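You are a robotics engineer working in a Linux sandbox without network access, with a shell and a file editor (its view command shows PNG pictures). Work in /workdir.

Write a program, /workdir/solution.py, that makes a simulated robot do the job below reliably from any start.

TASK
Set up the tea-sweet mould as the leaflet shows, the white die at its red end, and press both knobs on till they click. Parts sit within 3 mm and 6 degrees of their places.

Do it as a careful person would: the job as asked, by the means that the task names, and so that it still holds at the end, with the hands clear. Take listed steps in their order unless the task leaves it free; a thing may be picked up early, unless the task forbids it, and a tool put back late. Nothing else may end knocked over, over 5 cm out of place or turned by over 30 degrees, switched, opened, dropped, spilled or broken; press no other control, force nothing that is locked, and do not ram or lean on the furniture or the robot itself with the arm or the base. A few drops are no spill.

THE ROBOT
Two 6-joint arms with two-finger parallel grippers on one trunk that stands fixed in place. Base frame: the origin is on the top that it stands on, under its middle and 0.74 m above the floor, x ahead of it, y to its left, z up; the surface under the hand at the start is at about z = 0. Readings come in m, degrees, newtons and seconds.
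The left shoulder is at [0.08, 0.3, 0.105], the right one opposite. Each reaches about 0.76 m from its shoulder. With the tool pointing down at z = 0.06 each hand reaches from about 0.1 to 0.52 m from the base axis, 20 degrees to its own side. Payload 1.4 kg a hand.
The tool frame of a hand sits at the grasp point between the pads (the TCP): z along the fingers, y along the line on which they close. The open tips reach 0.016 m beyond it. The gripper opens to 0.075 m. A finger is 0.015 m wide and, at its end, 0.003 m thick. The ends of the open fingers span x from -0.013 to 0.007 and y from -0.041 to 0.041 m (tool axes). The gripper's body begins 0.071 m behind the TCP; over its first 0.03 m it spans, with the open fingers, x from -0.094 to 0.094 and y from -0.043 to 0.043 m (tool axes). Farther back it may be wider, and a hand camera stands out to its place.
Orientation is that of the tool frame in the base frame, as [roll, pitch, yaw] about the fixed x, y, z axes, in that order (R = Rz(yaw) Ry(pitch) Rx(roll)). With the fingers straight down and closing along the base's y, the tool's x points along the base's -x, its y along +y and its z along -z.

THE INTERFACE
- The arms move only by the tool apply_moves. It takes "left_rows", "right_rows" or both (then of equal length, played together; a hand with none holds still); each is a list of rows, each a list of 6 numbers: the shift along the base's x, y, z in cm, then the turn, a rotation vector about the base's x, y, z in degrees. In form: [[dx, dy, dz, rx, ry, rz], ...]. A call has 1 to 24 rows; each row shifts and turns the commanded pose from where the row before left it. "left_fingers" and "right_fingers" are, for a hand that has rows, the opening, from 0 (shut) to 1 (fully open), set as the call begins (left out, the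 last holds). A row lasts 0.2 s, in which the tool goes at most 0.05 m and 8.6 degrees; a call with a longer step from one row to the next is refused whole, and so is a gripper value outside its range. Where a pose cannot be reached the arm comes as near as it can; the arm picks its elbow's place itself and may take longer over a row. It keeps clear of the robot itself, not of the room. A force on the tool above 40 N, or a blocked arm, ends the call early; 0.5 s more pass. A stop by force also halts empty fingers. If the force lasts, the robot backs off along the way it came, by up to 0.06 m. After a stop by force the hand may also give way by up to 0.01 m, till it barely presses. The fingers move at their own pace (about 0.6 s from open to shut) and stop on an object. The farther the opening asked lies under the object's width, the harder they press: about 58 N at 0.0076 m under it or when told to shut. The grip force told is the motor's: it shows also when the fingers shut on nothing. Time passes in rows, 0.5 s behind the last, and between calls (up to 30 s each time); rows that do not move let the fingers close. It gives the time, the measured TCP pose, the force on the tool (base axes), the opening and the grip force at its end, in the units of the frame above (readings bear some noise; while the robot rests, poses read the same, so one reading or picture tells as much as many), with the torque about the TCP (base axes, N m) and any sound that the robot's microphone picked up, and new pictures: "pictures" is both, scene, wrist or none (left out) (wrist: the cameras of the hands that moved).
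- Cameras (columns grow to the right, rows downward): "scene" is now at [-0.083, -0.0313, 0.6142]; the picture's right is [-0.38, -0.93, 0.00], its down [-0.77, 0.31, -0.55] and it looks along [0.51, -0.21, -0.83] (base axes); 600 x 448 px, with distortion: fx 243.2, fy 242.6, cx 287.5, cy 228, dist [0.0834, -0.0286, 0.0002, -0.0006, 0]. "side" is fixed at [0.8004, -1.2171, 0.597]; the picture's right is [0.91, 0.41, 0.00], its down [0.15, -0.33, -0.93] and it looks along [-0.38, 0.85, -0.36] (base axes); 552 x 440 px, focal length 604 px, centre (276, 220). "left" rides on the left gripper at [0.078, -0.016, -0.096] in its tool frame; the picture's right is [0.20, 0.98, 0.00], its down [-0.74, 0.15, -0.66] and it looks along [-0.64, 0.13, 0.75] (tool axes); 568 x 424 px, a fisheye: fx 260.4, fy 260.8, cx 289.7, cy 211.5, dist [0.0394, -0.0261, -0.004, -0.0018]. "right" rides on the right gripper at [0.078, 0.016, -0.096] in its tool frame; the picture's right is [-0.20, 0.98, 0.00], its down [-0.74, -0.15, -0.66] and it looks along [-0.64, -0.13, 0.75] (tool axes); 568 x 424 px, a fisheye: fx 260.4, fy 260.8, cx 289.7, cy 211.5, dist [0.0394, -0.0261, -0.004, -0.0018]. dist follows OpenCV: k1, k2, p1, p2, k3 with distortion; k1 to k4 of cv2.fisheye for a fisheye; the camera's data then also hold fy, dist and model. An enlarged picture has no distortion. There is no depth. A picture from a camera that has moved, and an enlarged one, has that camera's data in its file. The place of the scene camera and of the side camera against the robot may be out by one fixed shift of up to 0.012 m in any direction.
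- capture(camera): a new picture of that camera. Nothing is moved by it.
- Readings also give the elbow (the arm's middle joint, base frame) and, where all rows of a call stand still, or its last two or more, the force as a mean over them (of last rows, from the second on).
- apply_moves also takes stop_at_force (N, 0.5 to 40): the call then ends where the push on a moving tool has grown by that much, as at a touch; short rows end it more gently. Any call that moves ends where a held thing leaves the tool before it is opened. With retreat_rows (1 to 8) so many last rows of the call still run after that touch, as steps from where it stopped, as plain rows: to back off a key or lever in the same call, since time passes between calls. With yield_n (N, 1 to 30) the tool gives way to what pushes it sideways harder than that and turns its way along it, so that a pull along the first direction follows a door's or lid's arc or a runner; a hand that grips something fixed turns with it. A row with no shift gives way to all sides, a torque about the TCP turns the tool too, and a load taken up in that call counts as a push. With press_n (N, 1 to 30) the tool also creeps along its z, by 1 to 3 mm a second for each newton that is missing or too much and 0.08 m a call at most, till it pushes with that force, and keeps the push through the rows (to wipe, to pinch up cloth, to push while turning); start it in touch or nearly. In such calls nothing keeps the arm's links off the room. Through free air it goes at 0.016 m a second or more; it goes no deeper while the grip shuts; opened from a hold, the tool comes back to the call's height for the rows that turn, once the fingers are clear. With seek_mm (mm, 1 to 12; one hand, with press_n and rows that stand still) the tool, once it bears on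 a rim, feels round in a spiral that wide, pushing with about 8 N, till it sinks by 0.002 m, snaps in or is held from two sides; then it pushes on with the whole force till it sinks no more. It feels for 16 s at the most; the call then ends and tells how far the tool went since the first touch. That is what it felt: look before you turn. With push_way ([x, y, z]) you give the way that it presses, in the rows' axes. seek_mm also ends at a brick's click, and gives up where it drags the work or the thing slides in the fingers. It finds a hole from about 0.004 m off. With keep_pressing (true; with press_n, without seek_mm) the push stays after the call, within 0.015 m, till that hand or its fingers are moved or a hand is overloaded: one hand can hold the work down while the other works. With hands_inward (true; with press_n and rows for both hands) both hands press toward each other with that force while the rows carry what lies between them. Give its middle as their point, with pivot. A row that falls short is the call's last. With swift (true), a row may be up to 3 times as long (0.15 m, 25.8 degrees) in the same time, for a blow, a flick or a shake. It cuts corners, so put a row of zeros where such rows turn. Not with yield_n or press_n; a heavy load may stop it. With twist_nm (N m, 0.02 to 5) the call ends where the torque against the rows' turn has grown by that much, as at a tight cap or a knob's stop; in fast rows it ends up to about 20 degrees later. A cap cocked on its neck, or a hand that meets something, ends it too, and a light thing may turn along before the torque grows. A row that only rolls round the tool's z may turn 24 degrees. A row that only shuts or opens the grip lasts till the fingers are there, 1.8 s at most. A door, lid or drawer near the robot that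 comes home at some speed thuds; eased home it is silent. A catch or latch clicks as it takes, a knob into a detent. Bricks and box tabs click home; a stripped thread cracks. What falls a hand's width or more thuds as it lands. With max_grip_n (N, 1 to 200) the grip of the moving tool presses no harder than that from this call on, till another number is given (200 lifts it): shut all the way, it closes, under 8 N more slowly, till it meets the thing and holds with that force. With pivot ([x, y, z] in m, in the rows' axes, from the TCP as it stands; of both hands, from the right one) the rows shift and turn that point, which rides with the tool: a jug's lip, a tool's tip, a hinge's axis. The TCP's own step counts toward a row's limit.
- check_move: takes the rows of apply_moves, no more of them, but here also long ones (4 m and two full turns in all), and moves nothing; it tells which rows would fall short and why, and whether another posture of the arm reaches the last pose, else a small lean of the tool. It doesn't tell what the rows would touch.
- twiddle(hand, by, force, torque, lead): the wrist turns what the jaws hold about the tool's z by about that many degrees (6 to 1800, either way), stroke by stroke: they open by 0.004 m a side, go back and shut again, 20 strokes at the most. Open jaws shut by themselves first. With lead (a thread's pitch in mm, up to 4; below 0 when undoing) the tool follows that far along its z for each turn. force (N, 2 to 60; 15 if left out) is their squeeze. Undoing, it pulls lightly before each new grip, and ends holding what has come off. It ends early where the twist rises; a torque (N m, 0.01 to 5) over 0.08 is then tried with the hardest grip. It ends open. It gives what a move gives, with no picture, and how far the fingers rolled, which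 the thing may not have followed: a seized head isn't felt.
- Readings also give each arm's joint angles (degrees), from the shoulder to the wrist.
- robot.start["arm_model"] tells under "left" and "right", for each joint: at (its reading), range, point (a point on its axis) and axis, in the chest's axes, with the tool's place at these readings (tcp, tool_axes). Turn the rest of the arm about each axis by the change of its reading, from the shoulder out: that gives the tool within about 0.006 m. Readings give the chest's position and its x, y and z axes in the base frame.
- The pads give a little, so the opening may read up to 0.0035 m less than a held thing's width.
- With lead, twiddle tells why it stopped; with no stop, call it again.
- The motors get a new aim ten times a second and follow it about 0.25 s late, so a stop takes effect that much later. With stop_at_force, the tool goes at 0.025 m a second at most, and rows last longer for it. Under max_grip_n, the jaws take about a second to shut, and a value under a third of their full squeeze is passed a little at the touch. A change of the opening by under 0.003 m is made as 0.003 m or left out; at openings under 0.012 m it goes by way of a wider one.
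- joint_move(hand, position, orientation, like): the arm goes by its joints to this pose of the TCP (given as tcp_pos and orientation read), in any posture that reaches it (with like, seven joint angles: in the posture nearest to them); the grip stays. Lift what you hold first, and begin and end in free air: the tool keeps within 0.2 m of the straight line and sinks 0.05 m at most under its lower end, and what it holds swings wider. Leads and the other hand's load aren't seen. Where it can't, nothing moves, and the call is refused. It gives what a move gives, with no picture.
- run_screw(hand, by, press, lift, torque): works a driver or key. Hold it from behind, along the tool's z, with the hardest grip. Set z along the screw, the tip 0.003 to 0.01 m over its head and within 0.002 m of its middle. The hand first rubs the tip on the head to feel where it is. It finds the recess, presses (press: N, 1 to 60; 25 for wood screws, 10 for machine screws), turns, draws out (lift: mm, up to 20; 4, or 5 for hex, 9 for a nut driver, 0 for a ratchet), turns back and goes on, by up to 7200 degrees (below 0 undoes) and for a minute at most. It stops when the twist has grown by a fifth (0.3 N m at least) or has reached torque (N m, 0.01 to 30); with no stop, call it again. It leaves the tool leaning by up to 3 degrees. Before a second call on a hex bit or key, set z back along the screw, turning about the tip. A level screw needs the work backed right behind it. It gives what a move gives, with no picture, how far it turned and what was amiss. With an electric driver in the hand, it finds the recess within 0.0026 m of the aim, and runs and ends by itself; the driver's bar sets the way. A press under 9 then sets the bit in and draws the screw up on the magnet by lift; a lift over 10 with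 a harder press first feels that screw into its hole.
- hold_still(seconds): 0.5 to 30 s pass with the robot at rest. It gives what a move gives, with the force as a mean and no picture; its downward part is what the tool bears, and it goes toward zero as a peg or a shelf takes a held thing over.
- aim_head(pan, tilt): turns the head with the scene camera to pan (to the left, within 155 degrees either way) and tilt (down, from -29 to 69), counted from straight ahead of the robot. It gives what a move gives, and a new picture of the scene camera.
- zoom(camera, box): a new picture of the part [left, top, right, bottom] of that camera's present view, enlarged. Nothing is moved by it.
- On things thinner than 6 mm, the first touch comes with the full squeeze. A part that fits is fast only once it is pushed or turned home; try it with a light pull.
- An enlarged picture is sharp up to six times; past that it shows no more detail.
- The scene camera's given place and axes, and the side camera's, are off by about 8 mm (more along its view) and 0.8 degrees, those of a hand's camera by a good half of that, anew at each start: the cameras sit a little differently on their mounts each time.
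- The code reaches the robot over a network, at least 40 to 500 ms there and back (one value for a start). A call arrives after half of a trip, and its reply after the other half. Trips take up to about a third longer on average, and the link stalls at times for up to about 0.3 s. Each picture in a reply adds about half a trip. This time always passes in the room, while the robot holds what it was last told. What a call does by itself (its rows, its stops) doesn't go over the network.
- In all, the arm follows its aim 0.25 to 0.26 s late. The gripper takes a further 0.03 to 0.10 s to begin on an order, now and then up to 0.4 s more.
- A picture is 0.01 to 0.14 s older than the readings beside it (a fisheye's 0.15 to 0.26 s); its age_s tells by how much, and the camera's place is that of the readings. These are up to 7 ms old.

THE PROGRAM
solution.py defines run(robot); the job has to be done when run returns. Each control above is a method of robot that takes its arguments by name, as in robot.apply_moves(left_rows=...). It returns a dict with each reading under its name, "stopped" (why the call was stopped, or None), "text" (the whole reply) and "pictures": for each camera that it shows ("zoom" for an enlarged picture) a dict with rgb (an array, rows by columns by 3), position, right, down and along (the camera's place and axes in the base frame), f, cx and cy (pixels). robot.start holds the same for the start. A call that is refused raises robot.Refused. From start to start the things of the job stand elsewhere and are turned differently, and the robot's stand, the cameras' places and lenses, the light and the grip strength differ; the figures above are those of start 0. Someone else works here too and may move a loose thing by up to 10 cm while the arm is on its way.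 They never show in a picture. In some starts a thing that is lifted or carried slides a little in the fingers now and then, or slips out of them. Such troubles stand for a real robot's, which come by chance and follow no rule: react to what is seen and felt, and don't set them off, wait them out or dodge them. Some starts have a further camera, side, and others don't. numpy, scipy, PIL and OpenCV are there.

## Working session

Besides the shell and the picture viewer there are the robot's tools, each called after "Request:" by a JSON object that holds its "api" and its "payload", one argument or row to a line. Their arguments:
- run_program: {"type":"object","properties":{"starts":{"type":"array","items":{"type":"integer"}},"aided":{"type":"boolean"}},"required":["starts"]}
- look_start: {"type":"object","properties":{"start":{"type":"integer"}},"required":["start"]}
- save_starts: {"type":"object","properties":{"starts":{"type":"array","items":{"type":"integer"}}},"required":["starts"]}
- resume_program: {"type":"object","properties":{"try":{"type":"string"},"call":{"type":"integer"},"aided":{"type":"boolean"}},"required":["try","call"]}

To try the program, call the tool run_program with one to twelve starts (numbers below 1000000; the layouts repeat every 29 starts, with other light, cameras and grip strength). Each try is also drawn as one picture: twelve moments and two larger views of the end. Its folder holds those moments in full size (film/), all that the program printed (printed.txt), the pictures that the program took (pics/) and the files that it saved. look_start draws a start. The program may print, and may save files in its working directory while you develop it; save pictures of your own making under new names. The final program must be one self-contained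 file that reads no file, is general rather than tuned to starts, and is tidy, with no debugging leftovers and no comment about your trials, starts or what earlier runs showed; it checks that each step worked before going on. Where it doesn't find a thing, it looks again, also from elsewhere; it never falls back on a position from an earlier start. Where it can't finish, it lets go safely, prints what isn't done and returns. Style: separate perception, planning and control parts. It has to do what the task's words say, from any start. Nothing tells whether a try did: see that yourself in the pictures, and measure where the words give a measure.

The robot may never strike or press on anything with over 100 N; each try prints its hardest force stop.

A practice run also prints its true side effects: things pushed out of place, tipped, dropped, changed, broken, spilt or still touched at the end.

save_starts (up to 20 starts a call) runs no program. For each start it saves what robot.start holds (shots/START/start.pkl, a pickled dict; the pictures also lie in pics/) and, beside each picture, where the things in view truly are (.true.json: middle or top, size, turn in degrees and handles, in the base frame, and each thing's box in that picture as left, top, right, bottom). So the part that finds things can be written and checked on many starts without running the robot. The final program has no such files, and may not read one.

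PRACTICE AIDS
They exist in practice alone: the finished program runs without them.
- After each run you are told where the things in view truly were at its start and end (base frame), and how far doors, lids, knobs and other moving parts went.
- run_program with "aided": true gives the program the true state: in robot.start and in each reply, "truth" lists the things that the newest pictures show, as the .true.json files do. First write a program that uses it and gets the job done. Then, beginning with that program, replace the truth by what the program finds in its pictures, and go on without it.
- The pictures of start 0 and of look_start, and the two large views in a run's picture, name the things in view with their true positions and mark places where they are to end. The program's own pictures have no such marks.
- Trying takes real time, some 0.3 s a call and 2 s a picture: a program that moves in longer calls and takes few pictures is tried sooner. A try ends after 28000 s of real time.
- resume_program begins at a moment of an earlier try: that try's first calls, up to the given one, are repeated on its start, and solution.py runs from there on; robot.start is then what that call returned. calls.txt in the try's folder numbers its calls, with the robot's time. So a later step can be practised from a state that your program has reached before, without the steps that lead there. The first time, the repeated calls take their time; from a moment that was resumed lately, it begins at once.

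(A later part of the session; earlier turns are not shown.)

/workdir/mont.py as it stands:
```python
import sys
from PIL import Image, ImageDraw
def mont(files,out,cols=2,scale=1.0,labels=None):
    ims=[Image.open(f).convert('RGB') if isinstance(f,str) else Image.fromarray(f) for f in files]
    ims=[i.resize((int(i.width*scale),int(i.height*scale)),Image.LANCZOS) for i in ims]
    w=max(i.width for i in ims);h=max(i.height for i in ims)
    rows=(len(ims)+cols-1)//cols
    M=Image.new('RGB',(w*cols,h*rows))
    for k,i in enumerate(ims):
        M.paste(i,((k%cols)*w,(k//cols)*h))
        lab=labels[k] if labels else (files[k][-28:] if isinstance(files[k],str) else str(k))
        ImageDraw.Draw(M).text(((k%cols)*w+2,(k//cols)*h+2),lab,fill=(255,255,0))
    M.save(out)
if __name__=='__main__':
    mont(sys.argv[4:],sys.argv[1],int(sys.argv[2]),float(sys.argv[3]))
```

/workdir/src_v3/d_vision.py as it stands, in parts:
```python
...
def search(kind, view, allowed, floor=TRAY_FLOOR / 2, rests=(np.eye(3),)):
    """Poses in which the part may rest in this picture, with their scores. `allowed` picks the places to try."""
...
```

```bash
cd /workdir; cp -r src src_v4
grep -B12 -A8 -m1 "MISHAP" runs/016_start153/dbg.txt | cut -c1-230; echo ------171; grep -B8 -A22 -m1 "MISHAP" runs/016_start171/dbg.txt | cut -c1-230
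```

```text
[341 868s] checkpoint: 1
[343 874s] finds knob: []
[343 874s] around:
[345 877s] finds knob: []
[345 877s] around:
[347 881s] finds knob: [(0.88, 128.0, -393.0, 13.0, 1)]
[347 881s] around:
[347 881s] plan knob: right 2.92 [-76.61 -13.87 144.04  59.5   84.96  33.12] tilt -12.0 0.0 [2.08 0.   9.29] None
[351 888s] look knob: 0.91 [ 127.32 -393.58   12.85] [-0.7  -0.3  -0.01] 1.0
[351 888s] plan knob: right 2.44 [-78.1  -14.69 144.6   59.5   84.66  34.99] tilt -12.0 0.0 [2.08 0.   9.29] None
[353 894s] reply: None ["right hand out of reach, approached as far as the arm can: row 4 (row 4: the arm would meet the robot's body; short by 0.008 m and 3.0 degrees)"] ['right hand out of reach, approached as far as the arm can
[354 895s] settle: [-0.18  0.84 25.6 ] [ 0.9  -1.   -5.26  7.06  0.68  0.88] [-0.02 -0.   -0.04  0.05  0.01  0.04]
[354 895s] MISHAP: Mishap('something holds the right hand back')
[356 898s] reply: None ['right hand out of reach, approached as far as the arm can: row 2 (row 2: joint 4 at its end (1 is at the shoulder); short by 0.019 m and 1.0 degrees)'] ['right hand out of reach, approached as far as the a
[358 898s] mould again: 649 679 [ 1.14 -0.35 -0.06 -0.27 -0.05 -0.16]
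[358 898s] leaflet: [0.83]
[358 898s] mast: 57 60 0.76 [-7.36  1.85  0.09]
[364 898s] survey:
[364 898s] plan knob: right 2.95 [-78.1  -14.69 144.6   59.5   84.66  34.99] tilt -12.0 0.0 [2.08 0.   9.29] None
[365 905s] reply: None ['right hand out of reach, approached as far as the arm can: row 1 (row 1: joint 4 at its end (1 is at the shoulder); short by 0.018 m and 5.0 degrees)'] ['right hand out of reach, approached as far as the a
[367 905s] look knob: 0.92 [ 127.18 -392.44   12.87] [-0.14  1.13  0.01] 1.0
------171
[82 170s] plan stick: right 4.11 [  2.    50.51  54.59  53.21 110.84  41.29] tilt 30.0 0.0 [-50.     0.    15.86] None
[86 177s] look stick: 0.89 [ 631.48 -351.26   17.95] [-0.17 -2.11  0.02] 1.0
[86 177s] plan stick: right 3.56 [  1.82  50.67  54.29  53.46 110.96  41.59] tilt 30.0 0.0 [-50.     0.    15.86] None
[88 184s] settle: [ 0.58  0.1  -3.49] [-0.08  0.42 -0.06 -0.18 -0.3   0.07] [-0.05  0.05 -0.04 -0.44 -0.03  0.11]
[89 188s] settle: [ 0.27 -0.09 -2.28] [-0.04  0.19  0.15 -0.25 -0.11 -0.02] [-0.01 -0.12 -0.02 -0.36  0.09  0.08]
[91 188s] look stick: 0.8 [ 633.12 -351.56   18.27] [ 1.64 -0.3   0.33] 1.0
[94 197s] grip: 15.1 57.1 [-0.12  0.19 -2.02]
[95 199s] reply: stopped in row 5 (right hand): the held thing left the tool; the commanded pose is now the measured one ['stopped in row 5 (right hand): the held thing left the tool; the commanded pose is now the measured one'] [
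[95 199s] MISHAP: Mishap('the right arm was stopped: stopped in row 5 (right hand): the held thing left the tool; the commanded pose is now the measured one')
[99 205s] mould again: 620 629 [ 0.1  -1.31  0.06 -0.2  -0.02 -0.24]
[99 205s] leaflet: [0.81]
[99 205s] mast: 51 60 0.68 [-0.01 -0.82  0.04]
[105 205s] finds stick: [(0.71, 625.0, -337.0, 18.0, 1), (0.38, 261.0, -10.0, 11.0, 1)]
[105 205s] survey:
[105 205s] plan stick: right 4.07 [  3.51  49.24  56.8   53.07 111.58  43.41] tilt 30.0 0.0 [-50.     0.    15.86] None
[109 214s] look stick: 0.86 [ 623.96 -336.61   17.68] [-1.45  0.31 -0.23] 1.0
[109 214s] plan stick: right 3.44 [  3.46  48.4   58.38  52.03 111.3   42.63] tilt 30.0 0.0 [-50.     0.    15.86] None
[112 222s] settle: [-0.19  0.56 -0.04] [ 0.07  0.15 -0.3   0.31  0.04  0.12] [ 0.   -0.07 -0.03 -0.09  0.05  0.03]
[114 222s] look stick: 0.79 [ 625.26 -339.69   17.82] [ 1.3  -3.08  0.15] 1.0
[117 230s] grip: 15.1 57.0 [-0.85  0.41 -0.99]
[120 235s] inspect stick: (104, 109) [-0.47 -0.57 -3.71 -0.05  1.27 -0.28] (401, 424) [ 0.53  0.06  0.21  0.18 -0.16 -0.25]
[121 241s] settle: [-1.19 -0.54 -1.19] [ 0.02 -0.02  0.23 -0.03  0.3   0.11] [-0.02 -0.09  0.06 -0.15  0.02 -0.01]
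[123 241s] inspect stick: (105, 109) [ 0.38  0.2  -0.58 -0.07  0.04  0.13] (325, 346) [-0.44  0.15  0.06 -0.04 -0.05  0.13]
[123 241s] aim: 2.57 [-2.4  -0.12 10.12  0.18  0.33 -0.39]
[124 245s] settle: [-1.22 -0.21 -1.22] [ 0.01 -0.02  0.25 -0.05  0.15  0.11] [-0.03 -0.08 -0.03 -0.14 -0.1  -0.06]
[126 245s] inspect stick: (107, 109) [ 0.17  0.1  -0.37 -0.01  0.11  0.08] (328, 350) [-0.19  0.22  0.06 -0.06 -0.01 -0.01]
[126 245s] aim: 1.85 [-1.67  0.36 10.15  0.15  0.28 -0.19]
[127 250s] lowered: -3.0 [ 0.8  -0.63 -1.01 -0.24 -0.22 -0.06] [-0.3, 0.0, 1.8]
[128 253s] lowered: -3.0 [ 0.82 -0.57 -0.83 -0.15 -0.32 -0.  ] [0.5, 0.5, 0.1]
[128 253s] centre: 0.76
[133 259s] check stick: (125, 146) (483, 502) [-0.15  0.01 -0.77 -0.6   0.06  0.16] [0.36]
```

```bash
cd /workdir; echo ----148; grep -B8 -A12 -m1 "MISHAP" runs/016_start148/dbg.txt | grep -v settle | cut -c1-200; echo ------164; grep -B26 -m1 "MISHAP" runs/016_start164/dbg.txt | grep -v settle| cut -c1-200; echo -----156;  grep -B8 -A12 -m1 "MISHAP" runs/016_start156/dbg.txt | grep -v settle| cut -c1-200
```

```text
----148
[352 719s] plan knob: right 2.36 [-12.14  51.77  54.72  48.13  86.2  -12.99] tilt 30.0 0.0 [-5.    0.    9.86] None
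[356 728s] look knob: 0.93 [ 604.01 -415.29   18.83] [-0.08 -0.2  -0.06] 1.0
[359 739s] second descent: 0.0 -0.55
[360 741s] grip: 24.8 52.7 [ 0.37  0.46 -0.65]
[363 744s] mould moved?: (82, 233) (73, 235) [ 2.78 -9.86  2.25  0.72  1.32  5.26]
[363 744s] inspect knob: (132, 142) [ 0.16 -0.55  0.93  0.1   0.15  0.01] (82, 233) [ 2.24  0.34 -4.23  1.01 -1.8   0.76]
[363 744s] MISHAP: Mishap('the mould is not where it was')
[368 762s] set down: [ 405.55 -379.25   11.41] [1.4, -0.5, 1.7]
[374 771s] mould again: 673 698 [ 0.74 -0.84 -0.42 -0.13 -0.07 -0.19]
[374 771s] leaflet: [0.77]
[374 771s] mast: 51 60 0.68 [7.53 0.37 0.04]
[380 771s] survey:
[380 771s] plan knob: right 2.05 [-12.11  15.22 112.16  37.41  90.61  -5.41] tilt 20.0 0.0 [-3.42  0.    9.93] None
[383 778s] track knob: 0.69 [(0.73, 3)]
[384 778s] look knob: 0.81 [ 403.51 -377.88   12.16] [-2.03  1.37  0.76] 1.0
[384 778s] plan knob: right 1.53 [-11.8   14.72 112.63  37.49  91.71  -2.41] tilt 20.0 0.0 [-3.42  0.    9.93] None
[389 786s] look knob: 0.85 [ 404.37 -379.49   11.93] [ 0.86 -1.6  -0.23] 1.0
------164
[180 374s] track green die: 0.66 [(0.69, 2)]
[181 374s] look green die: 0.83 [538.35  77.71  17.99] [-1.05 -1.42  0.18] 1.0
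[181 374s] plan green die: left 2.23 [ 22.84  43.69  65.4   46.43  70.97 -41.05] tilt 30.0 0.0 [-5.    0.   15.51] None
[183 380s] track green die: 0.69 [(0.68, 1), (0.22, 40)]
[184 380s] look green die: 0.75 [538.72  78.32  18.01] [0.37 0.61 0.02] 1.0
[184 380s] plan green die: left 2.21 [ 22.73  43.83  65.13  46.72  70.79 -41.5 ] tilt 30.0 0.0 [-5.    0.   15.51] None
[188 390s] look green die: 0.77 [538.13  78.33  18.06] [-0.59  0.    0.05] 1.0
[188 390s] plan green die: left 2.35 [ 23.27  41.98  68.59  42.8   73.63 -34.61] tilt 30.0 0.0 [-5.    0.   15.51] None
[192 401s] track green die: 0.69 [(0.7, 10)]
[193 401s] look green die: 0.66 [542.58  73.05  19.13] [ 4.45 -5.28  1.07] 1.0
[193 401s] plan green die: left 2.35 [ 23.74  43.27  66.16  43.46  74.31 -33.07] tilt 30.0 0.0 [-5.    0.   15.51] None
[197 413s] track green die: 0.69 [(0.68, 7)]
[198 413s] look green die: 0.74 [538.59  78.4   17.77] [-3.98  5.35 -1.37] 1.0
[198 413s] plan green die: left 2.41 [ 22.71  43.89  65.07  46.84  70.66 -41.85] tilt 30.0 0.0 [-5.    0.   15.51] None
[202 424s] track green die: 0.64 [(0.69, 1)]
[203 424s] look green die: 0.73 [538.45  78.03  18.09] [-0.14 -0.37  0.32] 1.0
[203 424s] MISHAP: Mishap('the green die does not stay in one place')
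-----156
[254 561s] aim: 0.75 [-0.46 -0.01 16.7  -0.15  0.79 -0.12]
[255 567s] lowered: 2.0 [-0.43 -0.92  1.05 -0.1   0.2  -0.34] [-0.1, 2.2, -0.7]
[256 570s] lowered: -3.0 [ 0.43  0.11 -0.23 -0.17 -0.1  -0.3 ] [0.7, 0.6, 0.1]
[261 577s] check blue die: (142, 148) (460, 519) [-0.06 -0.09  0.19  0.3   0.5  -0.01] [0.74]
[261 577s] checkpoint: 4
[261 577s] plan black die: right 3.24 [62.22 51.09 51.35 46.36 91.98  3.96] tilt 30.0 0.0 [-5.    0.   15.51] None
[267 598s] track black die: 0.05 [(0.35, 55)]
[267 598s] lost black die:
[267 598s] MISHAP: Mishap('the black die is not where it was')
[272 610s] mould again: 860 991 [-0.17 -2.47  0.17 -0.34 -0.    0.33]
[272 610s] leaflet: [0.87]
[272 610s] mast: 59 60 0.79 [-6.28  0.69  0.11]
[278 610s] finds black die: [(0.77, 281.0, 136.0, 26.0, 1), (0.44, 72.0, -218.0, 14.0, 0), (0.39, 209.0, -761.0, 19.0, 1)]
[278 610s] survey:
[278 610s] plan black die: right 2.16 [62.68 40.93 67.05 50.93 90.41  2.99] tilt 20.0 0.0 [-3.42  0.   15.58] None
[282 623s] look black die: 0.81 [278.9  135.79  25.5 ] [-1.81  0.19 -0.34] 1.0
[282 623s] plan black die: right 1.74 [62.6  40.73 67.49 50.63 87.92 -3.77] tilt 20.0 0.0 [-3.42  0.   15.58] None
[288 638s] look black die: 0.78 [280.4  135.55  25.78] [ 1.5  -0.23  0.28] 1.0
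[288 638s] plan black die: right 1.65 [62.27 40.9  67.13 50.91 86.53 -7.58] tilt 20.0 0.0 [-3.42  0.   15.58] None
```

```bash
cd /workdir; grep -B48 -A3 -m1 "MISHAP" runs/016_start146/dbg.txt | grep -v settle| cut -c1-170; python mont.py v/a.jpg 1 1 runs/016_start148/dbg/363_inspect_knob.jpg $(ls runs/016_start146/dbg/*inspect_black* | sed -n 2p) runs/016_start156/dbg/267_lost_black_die.jpg
```

```text
[230 515s] aim: 0.51 [-0.14  0.46 16.16  0.01 -0.05 -0.1 ]
[231 520s] lowered: 2.0 [-0.13 -0.32  2.95 -0.06 -0.17  0.05] [1.6, -2.5, -0.8]
[232 524s] lowered: -3.0 [-0.01 -0.44 -0.34 -0.03 -0.38  0.35] [-1.7, 3.6, -0.7]
[237 530s] check blue die: (146, 150) (478, 523) [ 0.34  0.28 -0.24  0.08  0.42 -0.  ] [0.75]
[237 530s] checkpoint: 4
[237 530s] plan black die: left 3.69 [ 14.28 -15.02 142.64  14.29  77.65  -9.22] tilt 38.0 0.0 [-6.16  0.   15.07] None
[241 538s] look black die: 0.8 [342.41 201.92  26.73] [-1.23 -0.18  0.92] 1.0
[241 538s] plan black die: left 3.1 [ 14.39 -15.42 142.69  14.63  77.71  -9.14] tilt 38.0 0.0 [-6.16  0.   15.07] None
[246 551s] look black die: 0.83 [341.67 200.63  26.9 ] [-0.74 -1.3   0.17] 1.0
[249 562s] grip: 26.6 50.6 [0.44 0.33 0.16]
[253 568s] slid?: (124, 176) (142, 177) 0.62 0.7 [ 0.97  0.19 -2.62 -0.41  1.31  0.29]
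[253 568s] inspect black die: (124, 176) [ 0.63  0.27 -2.55 -0.25  1.85  0.17] (325, 358) [ 0.92 -1.67  0.46 -0.06 -0.13  0.28]
[258 581s] slid?: (130, 175) (136, 177) 0.64 0.68 [ 1.4  -0.32 -0.75 -0.12 -1.29  0.13]
[258 581s] inspect black die: (130, 175) [ 1.5  -0.58 -2.2  -0.35  2.59  0.34] (314, 342) [-0.62  0.78 -1.   -0.05 -0.02 -0.1 ]
[258 581s] aim: 7.01 [-5.73 -1.15 13.09  0.3   3.58  0.02]
[263 593s] slid?: (118, 167) (124, 167) 0.61 0.64 [-1.4   0.31  1.7  -0.13 -0.63  0.  ]
[263 593s] inspect black die: (118, 167) [-1.27  0.24  0.99  0.01  0.79 -0.02] (297, 332) [ 0.06  0.7   0.15  0.07 -0.09 -0.02]
[263 593s] aim: 0.59 [ 0.63 -0.48 13.97 -0.12  1.14 -0.06]
[264 599s] lowered: 2.0 [ 3.71 -0.09 10.91  0.03 -1.24 -0.34] [3.1, -5.4, 3.1]
[265 603s] followed: 10.68 [-0.1, 0.6, 1.0]
[267 610s] lowered: 2.0 [ 1.07  0.08 10.72 -0.11 -0.55 -0.2 ] [-5.1, 10.8, -0.3]
[268 614s] followed: 10.85 [0.1, -0.6, 3.0]
[270 621s] lowered: 2.0 [ 4.5   0.85 10.89  0.19 -1.43 -0.11] [1.5, -3.7, 1.7]
[271 625s] followed: 10.75 [-1.6, 5.1, 0.1]
[273 632s] lowered: 2.0 [ 4.91  0.4  12.29  0.17 -1.41 -0.3 ] [2.7, -5.1, 3.2]
[274 636s] followed: 11.75 [-3.0, 6.0, 0.4]
[276 643s] lowered: 2.0 [ 4.33  0.74 11.12  0.25 -1.22 -0.14] [1.7, -2.1, 1.9]
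[277 647s] followed: 10.7 [-3.9, 7.2, -0.6]
[281 654s] slid?: (113, 166) (119, 166) 0.59 0.62 [ 0.07  0.11  0.06 -0.02  1.22 -0.02]
[281 654s] inspect black die: (113, 166) [ 0.03  0.15  0.4  -0.03  0.35  0.  ] (306, 339) [ 0.14 -0.81  0.01  0.   -0.01  0.05]
[281 654s] aim: 1.27 [ 0.09  1.3  13.   -0.15  0.58  0.07]
[282 659s] lowered: 2.0 [ 4.2   0.67 10.74  0.05 -1.3   0.15] [0.2, 0.3, 1.1]
[283 664s] followed: 10.3 [-0.2, 2.4, 1.7]
[285 670s] lowered: 2.0 [ 2.01  2.16 12.37  0.2  -0.77  0.36] [-0.1, -1.0, -0.7]
[286 674s] followed: 11.91 [0.4, -0.9, 2.6]
[288 681s] lowered: 2.0 [ 3.07  0.5  10.29  0.1  -1.01  0.22] [-0.1, 1.2, -0.7]
[289 685s] followed: 10.3 [-2.1, 4.9, -1.4]
[291 693s] lowered: 2.0 [ 0.93  0.61 10.75  0.12 -0.68 -0.31] [-1.3, 1.5, 0.2]
[292 697s] followed: 10.54 [-0.8, 1.7, 1.3]
[294 704s] lowered: 2.0 [ 3.94 -1.17 10.83 -0.07 -1.   -0.11] [1.7, -5.8, 0.0]
[295 708s] followed: 10.5 [-2.4, 4.9, -0.8]
[296 710s] MISHAP: Mishap('the black die does not go into its place')
[301 729s] set down: [167.88 -19.14  22.58] [-0.5, 1.1, 2.3]
[308 744s] mould again: 885 979 [-1.04  1.42  0.12 -0.04 -0.07 -0.15]
```

View /workdir/v/a.jpg

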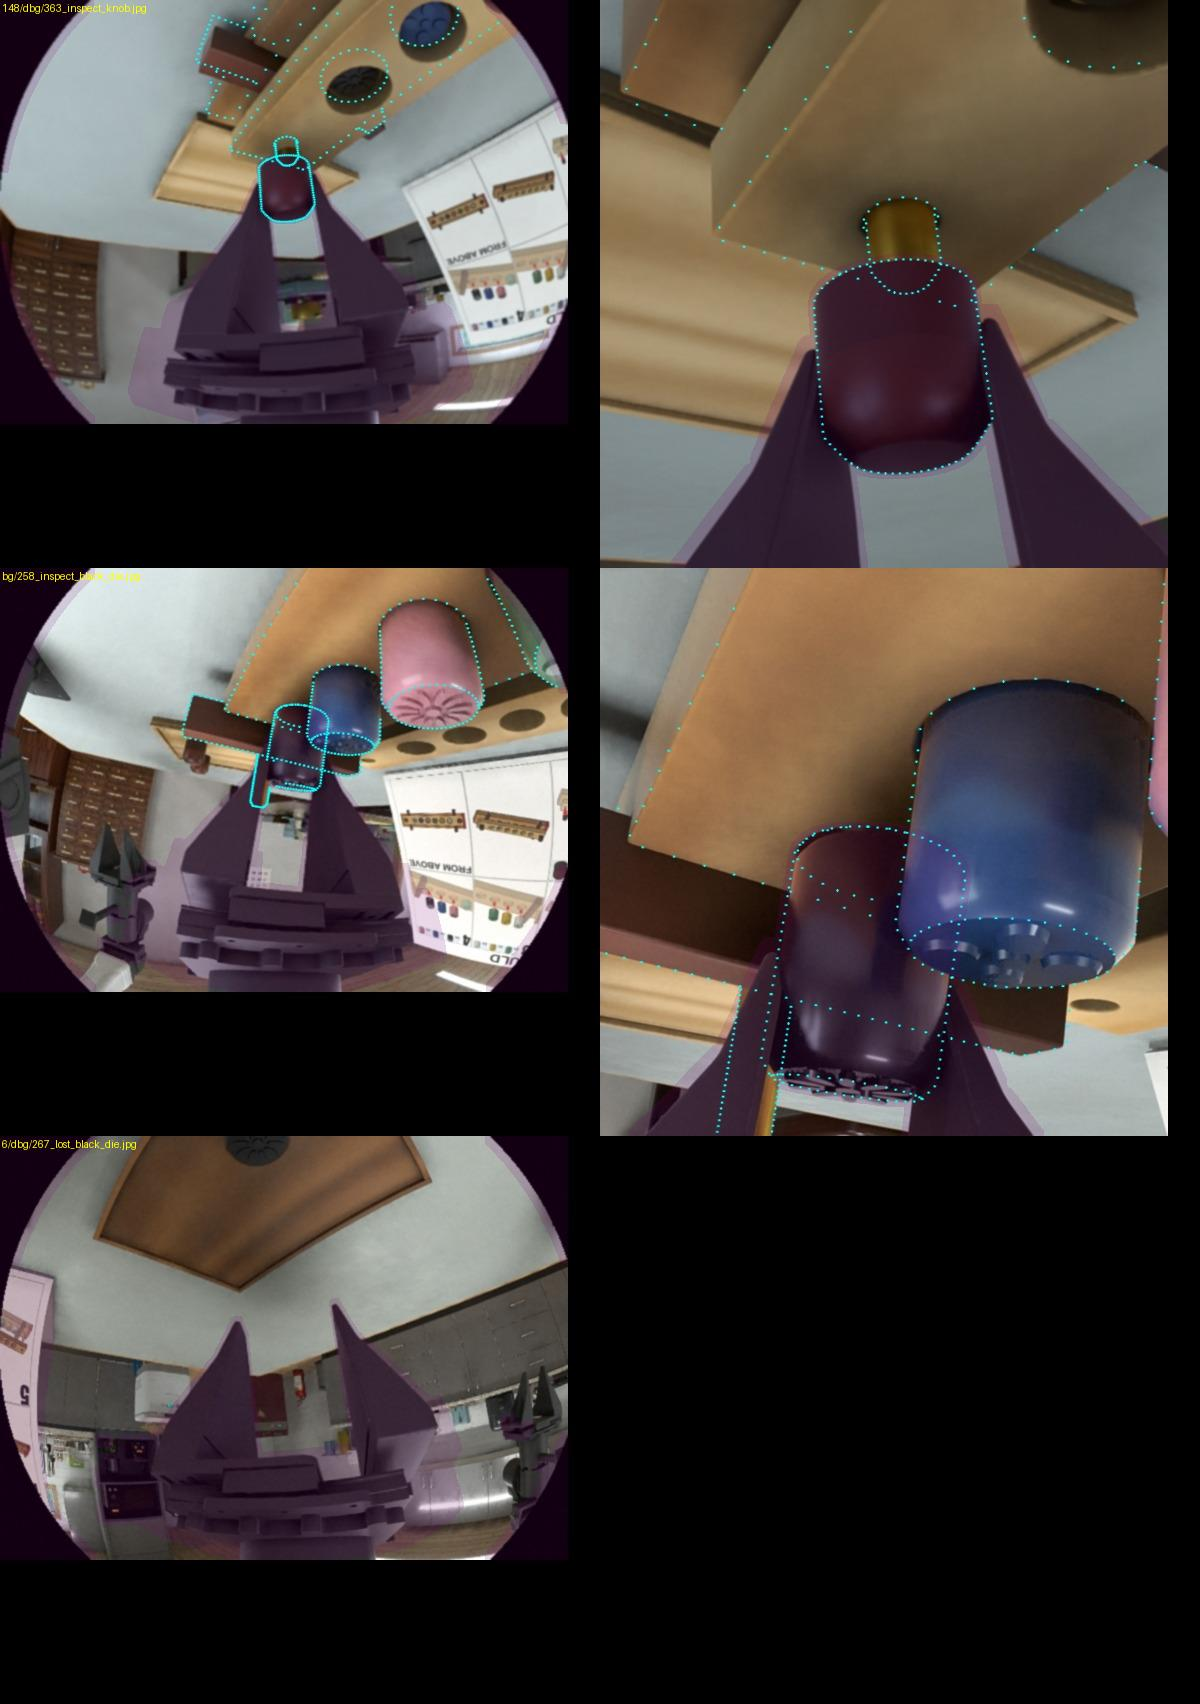

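```bash
cd /workdir; python - <<'EOF'
import re,glob,numpy as np,collections
np.set_printoptions(precision=2,suppress=True,linewidth=200)
D=collections.defaultdict(list)
for f in sorted(glob.glob('runs/01[56]*/dbg.txt')):
    first=False
    for l in open(f):
        m=re.search(r'plan .* tilt (\S+)',l)
        if m: tilt=np.radians(float(m[1]))
        if ' grip:' in l: first=True; cum=np.zeros(6)
        m=re.search(r'inspect (.*?): \((\d+), (\d+)\) \[(.*?)\]',l)
        if m:
            v=np.array(m[4].split(),float); h=v[0]*np.cos(tilt)-v[2]*np.sin(tilt); d=v[0]*np.sin(tilt)+v[2]*np.cos(tilt)
            if first: D[m[1]].append((h,v[1],d,v[4],int(m[2])/int(m[3]),np.degrees(tilt)))
            first=False
for k,a in D.items():
    a=np.array(a); print(k,len(a),'mean',a.mean(0)[:5],'sd',a.std(0)[:5],'max|h|',abs(a[:,0]).max().round(1),'down',np.sort(a[:,2])[[0,1,-3,-2,-1]])
EOF
```

```text
stick 44 mean [-0.08 -0.11 -0.31 -0.39  0.93] sd [0.55 0.17 0.86 0.66 0.05] max|h| 1.6 down [-3.45 -1.65  0.57  1.82  2.01]
white die 21 mean [ 0.06  0.27 -0.18  0.04  0.96] sd [0.36 0.23 0.26 0.69 0.03] max|h| 1.0 down [-0.76 -0.57  0.06  0.29  0.38]
yellow die 21 mean [ 0.25  0.2  -0.06  0.02  0.96] sd [0.35 0.24 0.97 0.25 0.01] max|h| 0.8 down [-0.96 -0.75  0.13  0.26  4.04]
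green die 19 mean [ 0.21  0.24 -0.17  0.28  0.9 ] sd [0.65 0.25 0.65 0.36 0.09] max|h| 1.5 down [-1.35 -1.3   0.35  0.44  1.62]
pink die 18 mean [-0.01 -0.24  0.3   0.25  0.95] sd [0.29 0.13 1.84 0.31 0.02] max|h| 0.6 down [-0.71 -0.53  0.21  0.23  7.8 ]
blue die 18 mean [ 0.63  0.13 -0.47  0.27  0.87] sd [0.71 0.26 0.49 0.26 0.04] max|h| 2.1 down [-1.67 -1.09  0.11  0.13  0.22]
black die 19 mean [ 0.15 -0.14 -0.46  0.18  0.84] sd [0.71 0.19 0.52 0.67 0.07] max|h| 2.1 down [-1.71 -1.62 -0.08  0.06  0.43]
board 20 mean [ 0.03 -0.22  0.52  0.02  0.91] sd [0.31 0.13 1.57 0.15 0.03] max|h| 0.7 down [-0.31 -0.23  0.28  2.73  6.84]
knob 34 mean [ 0.03 -0.38 -0.38 -0.36  0.93] sd [0.91 0.17 1.41 0.86 0.04] max|h| 4.2 down [-2.1  -1.68  0.82  0.89  6.74]
```

```bash
cd /workdir && ls && wc -l src/*.py && cat dev/dbg.py && cat build.py
```

```text
build.py
dev
lay.py
mont.py
pics
runs
shots
solution.py
src
src_v1
src_v2
src_v3
src_v4
start0
v
   96 src/a_geometry.py
   95 src/b_kinematics.py
  372 src/c_shapes.py
  264 src/d_vision.py
  423 src/e_eyes.py
  261 src/f_planner.py
  129 src/g_arm.py
  331 src/h_job.py
 1971 total
"""Development hooks: log, overlays, record and replay."""
import sys,os,pickle,time,json,glob,numpy as np,cv2
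np.set_printoptions(linewidth=220,suppress=True,precision=2,legacy='1.25')
S6=np.array([1e3]*3+[180/np.pi]*3)
STATE={'n':0,'t':0,'k':0,'out':'dbg','pe':None,'save':True}
class Rec:
    def __init__(s,robot):
        s._r=robot; s.Refused=robot.Refused; s.start=robot.start; dbg_start(s); s.f=open('log.pkl','wb'); s._put('start',{},s.start)
    def _put(s,n,k,r):
        r=dict(r); r['pictures']={c:{a:b for a,b in P.items() if a!='rgb'} for c,P in r.get('pictures',{}).items()}
        pickle.dump((n,k,r),s.f); s.f.flush()
    def __getattr__(s,n):
        f=getattr(s._r,n)
        def g(**k):
            STATE['n']+=1
            try: r=f(**k)
            except s.Refused as e:
                s._put(n,k,{'refused':str(e)}); print('REFUSED',n,e); raise
            STATE['t']=r.get('t',STATE['t']); s._put(n,k,r); return r
        return g
def read_log(run):
    f=open(f'/workdir/runs/{run}/log.pkl','rb'); L=[]; files=[p for p in sorted(glob.glob(f'/workdir/runs/{run}/pics/*.png'),key=lambda p:int(os.path.basename(p).split('_')[0])) if '/000_' not in p]
    while True:
        try: L.append(pickle.load(f))
        except EOFError: return L
        for c,P in L[-1][2]['pictures'].items(): P['file']=(files.pop(0) if files else None) if len(L)>1 else f'/workdir/runs/{run}/pics/000_{c}.png'
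def with_rgb(run,i,r):
    r=dict(r); r['pictures']={c:dict(P,rgb=cv2.imread(P['file'])[...,::-1].copy()) for c,P in r.get('pictures',{}).items()}; return r
class End(BaseException): pass
class Replay:
    class Refused(Exception): pass
    def __init__(s,run): s.run=run; s.L=read_log(run); s.i=0; s.start=with_rgb(run,0,s.L[0][2]); STATE['n']=0; STATE['k']=0
    def __getattr__(s,n):
        def g(**k):
            j=s.i+1
            while j<len(s.L) and s.L[j][0]=='apply_moves' and n!='apply_moves': j+=1
            if j>=len(s.L): raise End()
            if n=='apply_moves' and s.L[j][0]!=n: return s.last
            if s.L[j][0]!=n: print('diverged',n,s.L[j][0]); raise End()
            s.i=STATE['n']=j; r=s.L[j][2]
            if 'refused' in r: raise s.Refused(r['refused'])
            if 't' in r: s.last=r
            return with_rgb(s.run,j,r)
        return g
def dbg_wrap(robot): return robot if isinstance(robot,Replay) else Rec(robot)
def dbg(tag,views,items,*args,unhide=False):
    print(f"[{STATE['n']} {STATE['t']:.0f}s] {tag}:",*[round(a,2) if isinstance(a,float) else a for a in args],flush=True,file=out())
    if not views or not STATE['save']: return
    pe=sys._getframe(1).f_globals['project_edges']; ims=[]
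    for v in views:
        im=np.clip(v.image-4,0,255); im=np.where((v.hidden>0)[...,None],im*.85+[18,0,18],im).astype(np.uint8); h=v.hidden
        if unhide: v.hidden=v.blind
        for shape,T in items:
            for q in pe(v,T,shape)[1]: cv2.circle(im,tuple((q*8).round().astype(int).tolist()),5,(0,255,255),-1,cv2.LINE_AA,3)
        v.hidden=h; ims.append(im)
    H=max(i.shape[0] for i in ims); ims=[np.pad(i,((0,H-i.shape[0]),(0,600-i.shape[1]),(0,0))) for i in ims]
    im=np.hstack(ims) if len(ims)<6 else np.vstack([np.hstack(ims[:3]),np.hstack(ims[3:6])])
    os.makedirs(STATE['out'],exist_ok=True); cv2.imwrite(f"{STATE['out']}/{STATE['n']:03d}_{tag.replace(' ','_')}.jpg",im[...,::-1],[1,92])

def out():
    if STATE['out']!='dbg': return sys.stdout
    if 'f' not in STATE: STATE['f']=open('dbg.txt','w')
    return STATE['f']
SKIP=("left_","right_","chest","head","t:","right joints","left joints")
def dbg_reply(arm,reply):
    extra=[l for l in reply['text'].splitlines() if not l.startswith(SKIP)]
    if extra or reply['stopped']: dbg('reply',[],[],reply['stopped'],extra,[k for k in reply if not k.startswith(SKIP+('text','pictures','stopped')) and k!='t'])
def dbg_trace(e):
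    import traceback
    dbg('MISHAP',[],[],repr(e))
    if type(e).__name__!='Mishap': traceback.print_exc(file=out()); print('BUG',repr(e))
def dbg_checkpoint(job,left):
    w,e=job.world,job.eyes
    st=dict(left=len(left),mould=w.mould,leaflet=w.leaflet,parts=[(p.T,p.seat) for p in w.parts],eyes={k:v for k,v in e.__dict__.items() if k not in('robot','world')},active=job.active and job.active.hand,
      arms=[dict(model={k:v for k,v in a.model.__dict__.items() if k!='kinematics'},kin=a.model.kinematics.__dict__,rest={k:v for k,v in a.__dict__.items() if k in('command','adrift','bias')}) for a in job.arms])
    dbg('checkpoint',[],[],len(left))
    if STATE['out']=='dbg': os.makedirs('state',exist_ok=True); pickle.dump(st,open(f"state/{STATE['n']}.pkl",'wb'))
def dbg_resume(job,left):
    if job.robot.start['t']<1: return False
    run,n=open('/workdir/dev/resume.txt').read().split(); st=pickle.load(open(f'/workdir/runs/{run}/state/{n}.pkl','rb')); w=job.world
    STATE['n']=int(n); del left[:len(left)-st['left']]; w.mould,w.leaflet=st['mould'],st['leaflet']; job.eyes.__dict__.update(st['eyes'])
    for p,(T,seat) in zip(w.parts,st['parts']): p.T,p.seat=T,seat
    for a,d in zip(job.arms,st['arms']):
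        a.model.__dict__.update(d['model']); a.model.kinematics.__dict__.update(d['kin']); a.__dict__.update(d['rest'])
        if a.hand==st['active']: job.active=a
    return True
def dbg_start(robot):
    """A resumed program's start lacks the arm model: fill it in from the earlier try."""
    if robot.start.get('t',1)<1: return
    run,n=open('/workdir/dev/resume.txt').read().split(); L=read_log(run); first=L[0][2]
    base=int(open(f'/workdir/runs/{run}/base.txt').read()) if os.path.exists(f'/workdir/runs/{run}/base.txt') else 0
    last=[r for _,_,r in L[:int(n)-base+1] if 'right_tcp_pos' in r][-1]
    robot.start={**first,**last,'pictures':first['pictures'],'arm_model':first['arm_model']}; open('base.txt','w').write(n)
import sys,glob
final=len(sys.argv)>1 and sys.argv[1]=='final'
src='\n\n'.join(open(f).read().strip('\n')+'\n' for f in sorted(glob.glob('/workdir/src/*.py')))
src=''.join(l.replace(' #FINAL','') for l in src.splitlines(True) if ('#DBG' if final else '#FINAL') not in l)
if not final: src="import sys; sys.path.insert(0,'/workdir/dev')\nfrom dbg import *\n"+src
open('/workdir/solution.py','w').write(src); compile(src,'solution.py','exec'); print(len(src.splitlines()),'lines')
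```

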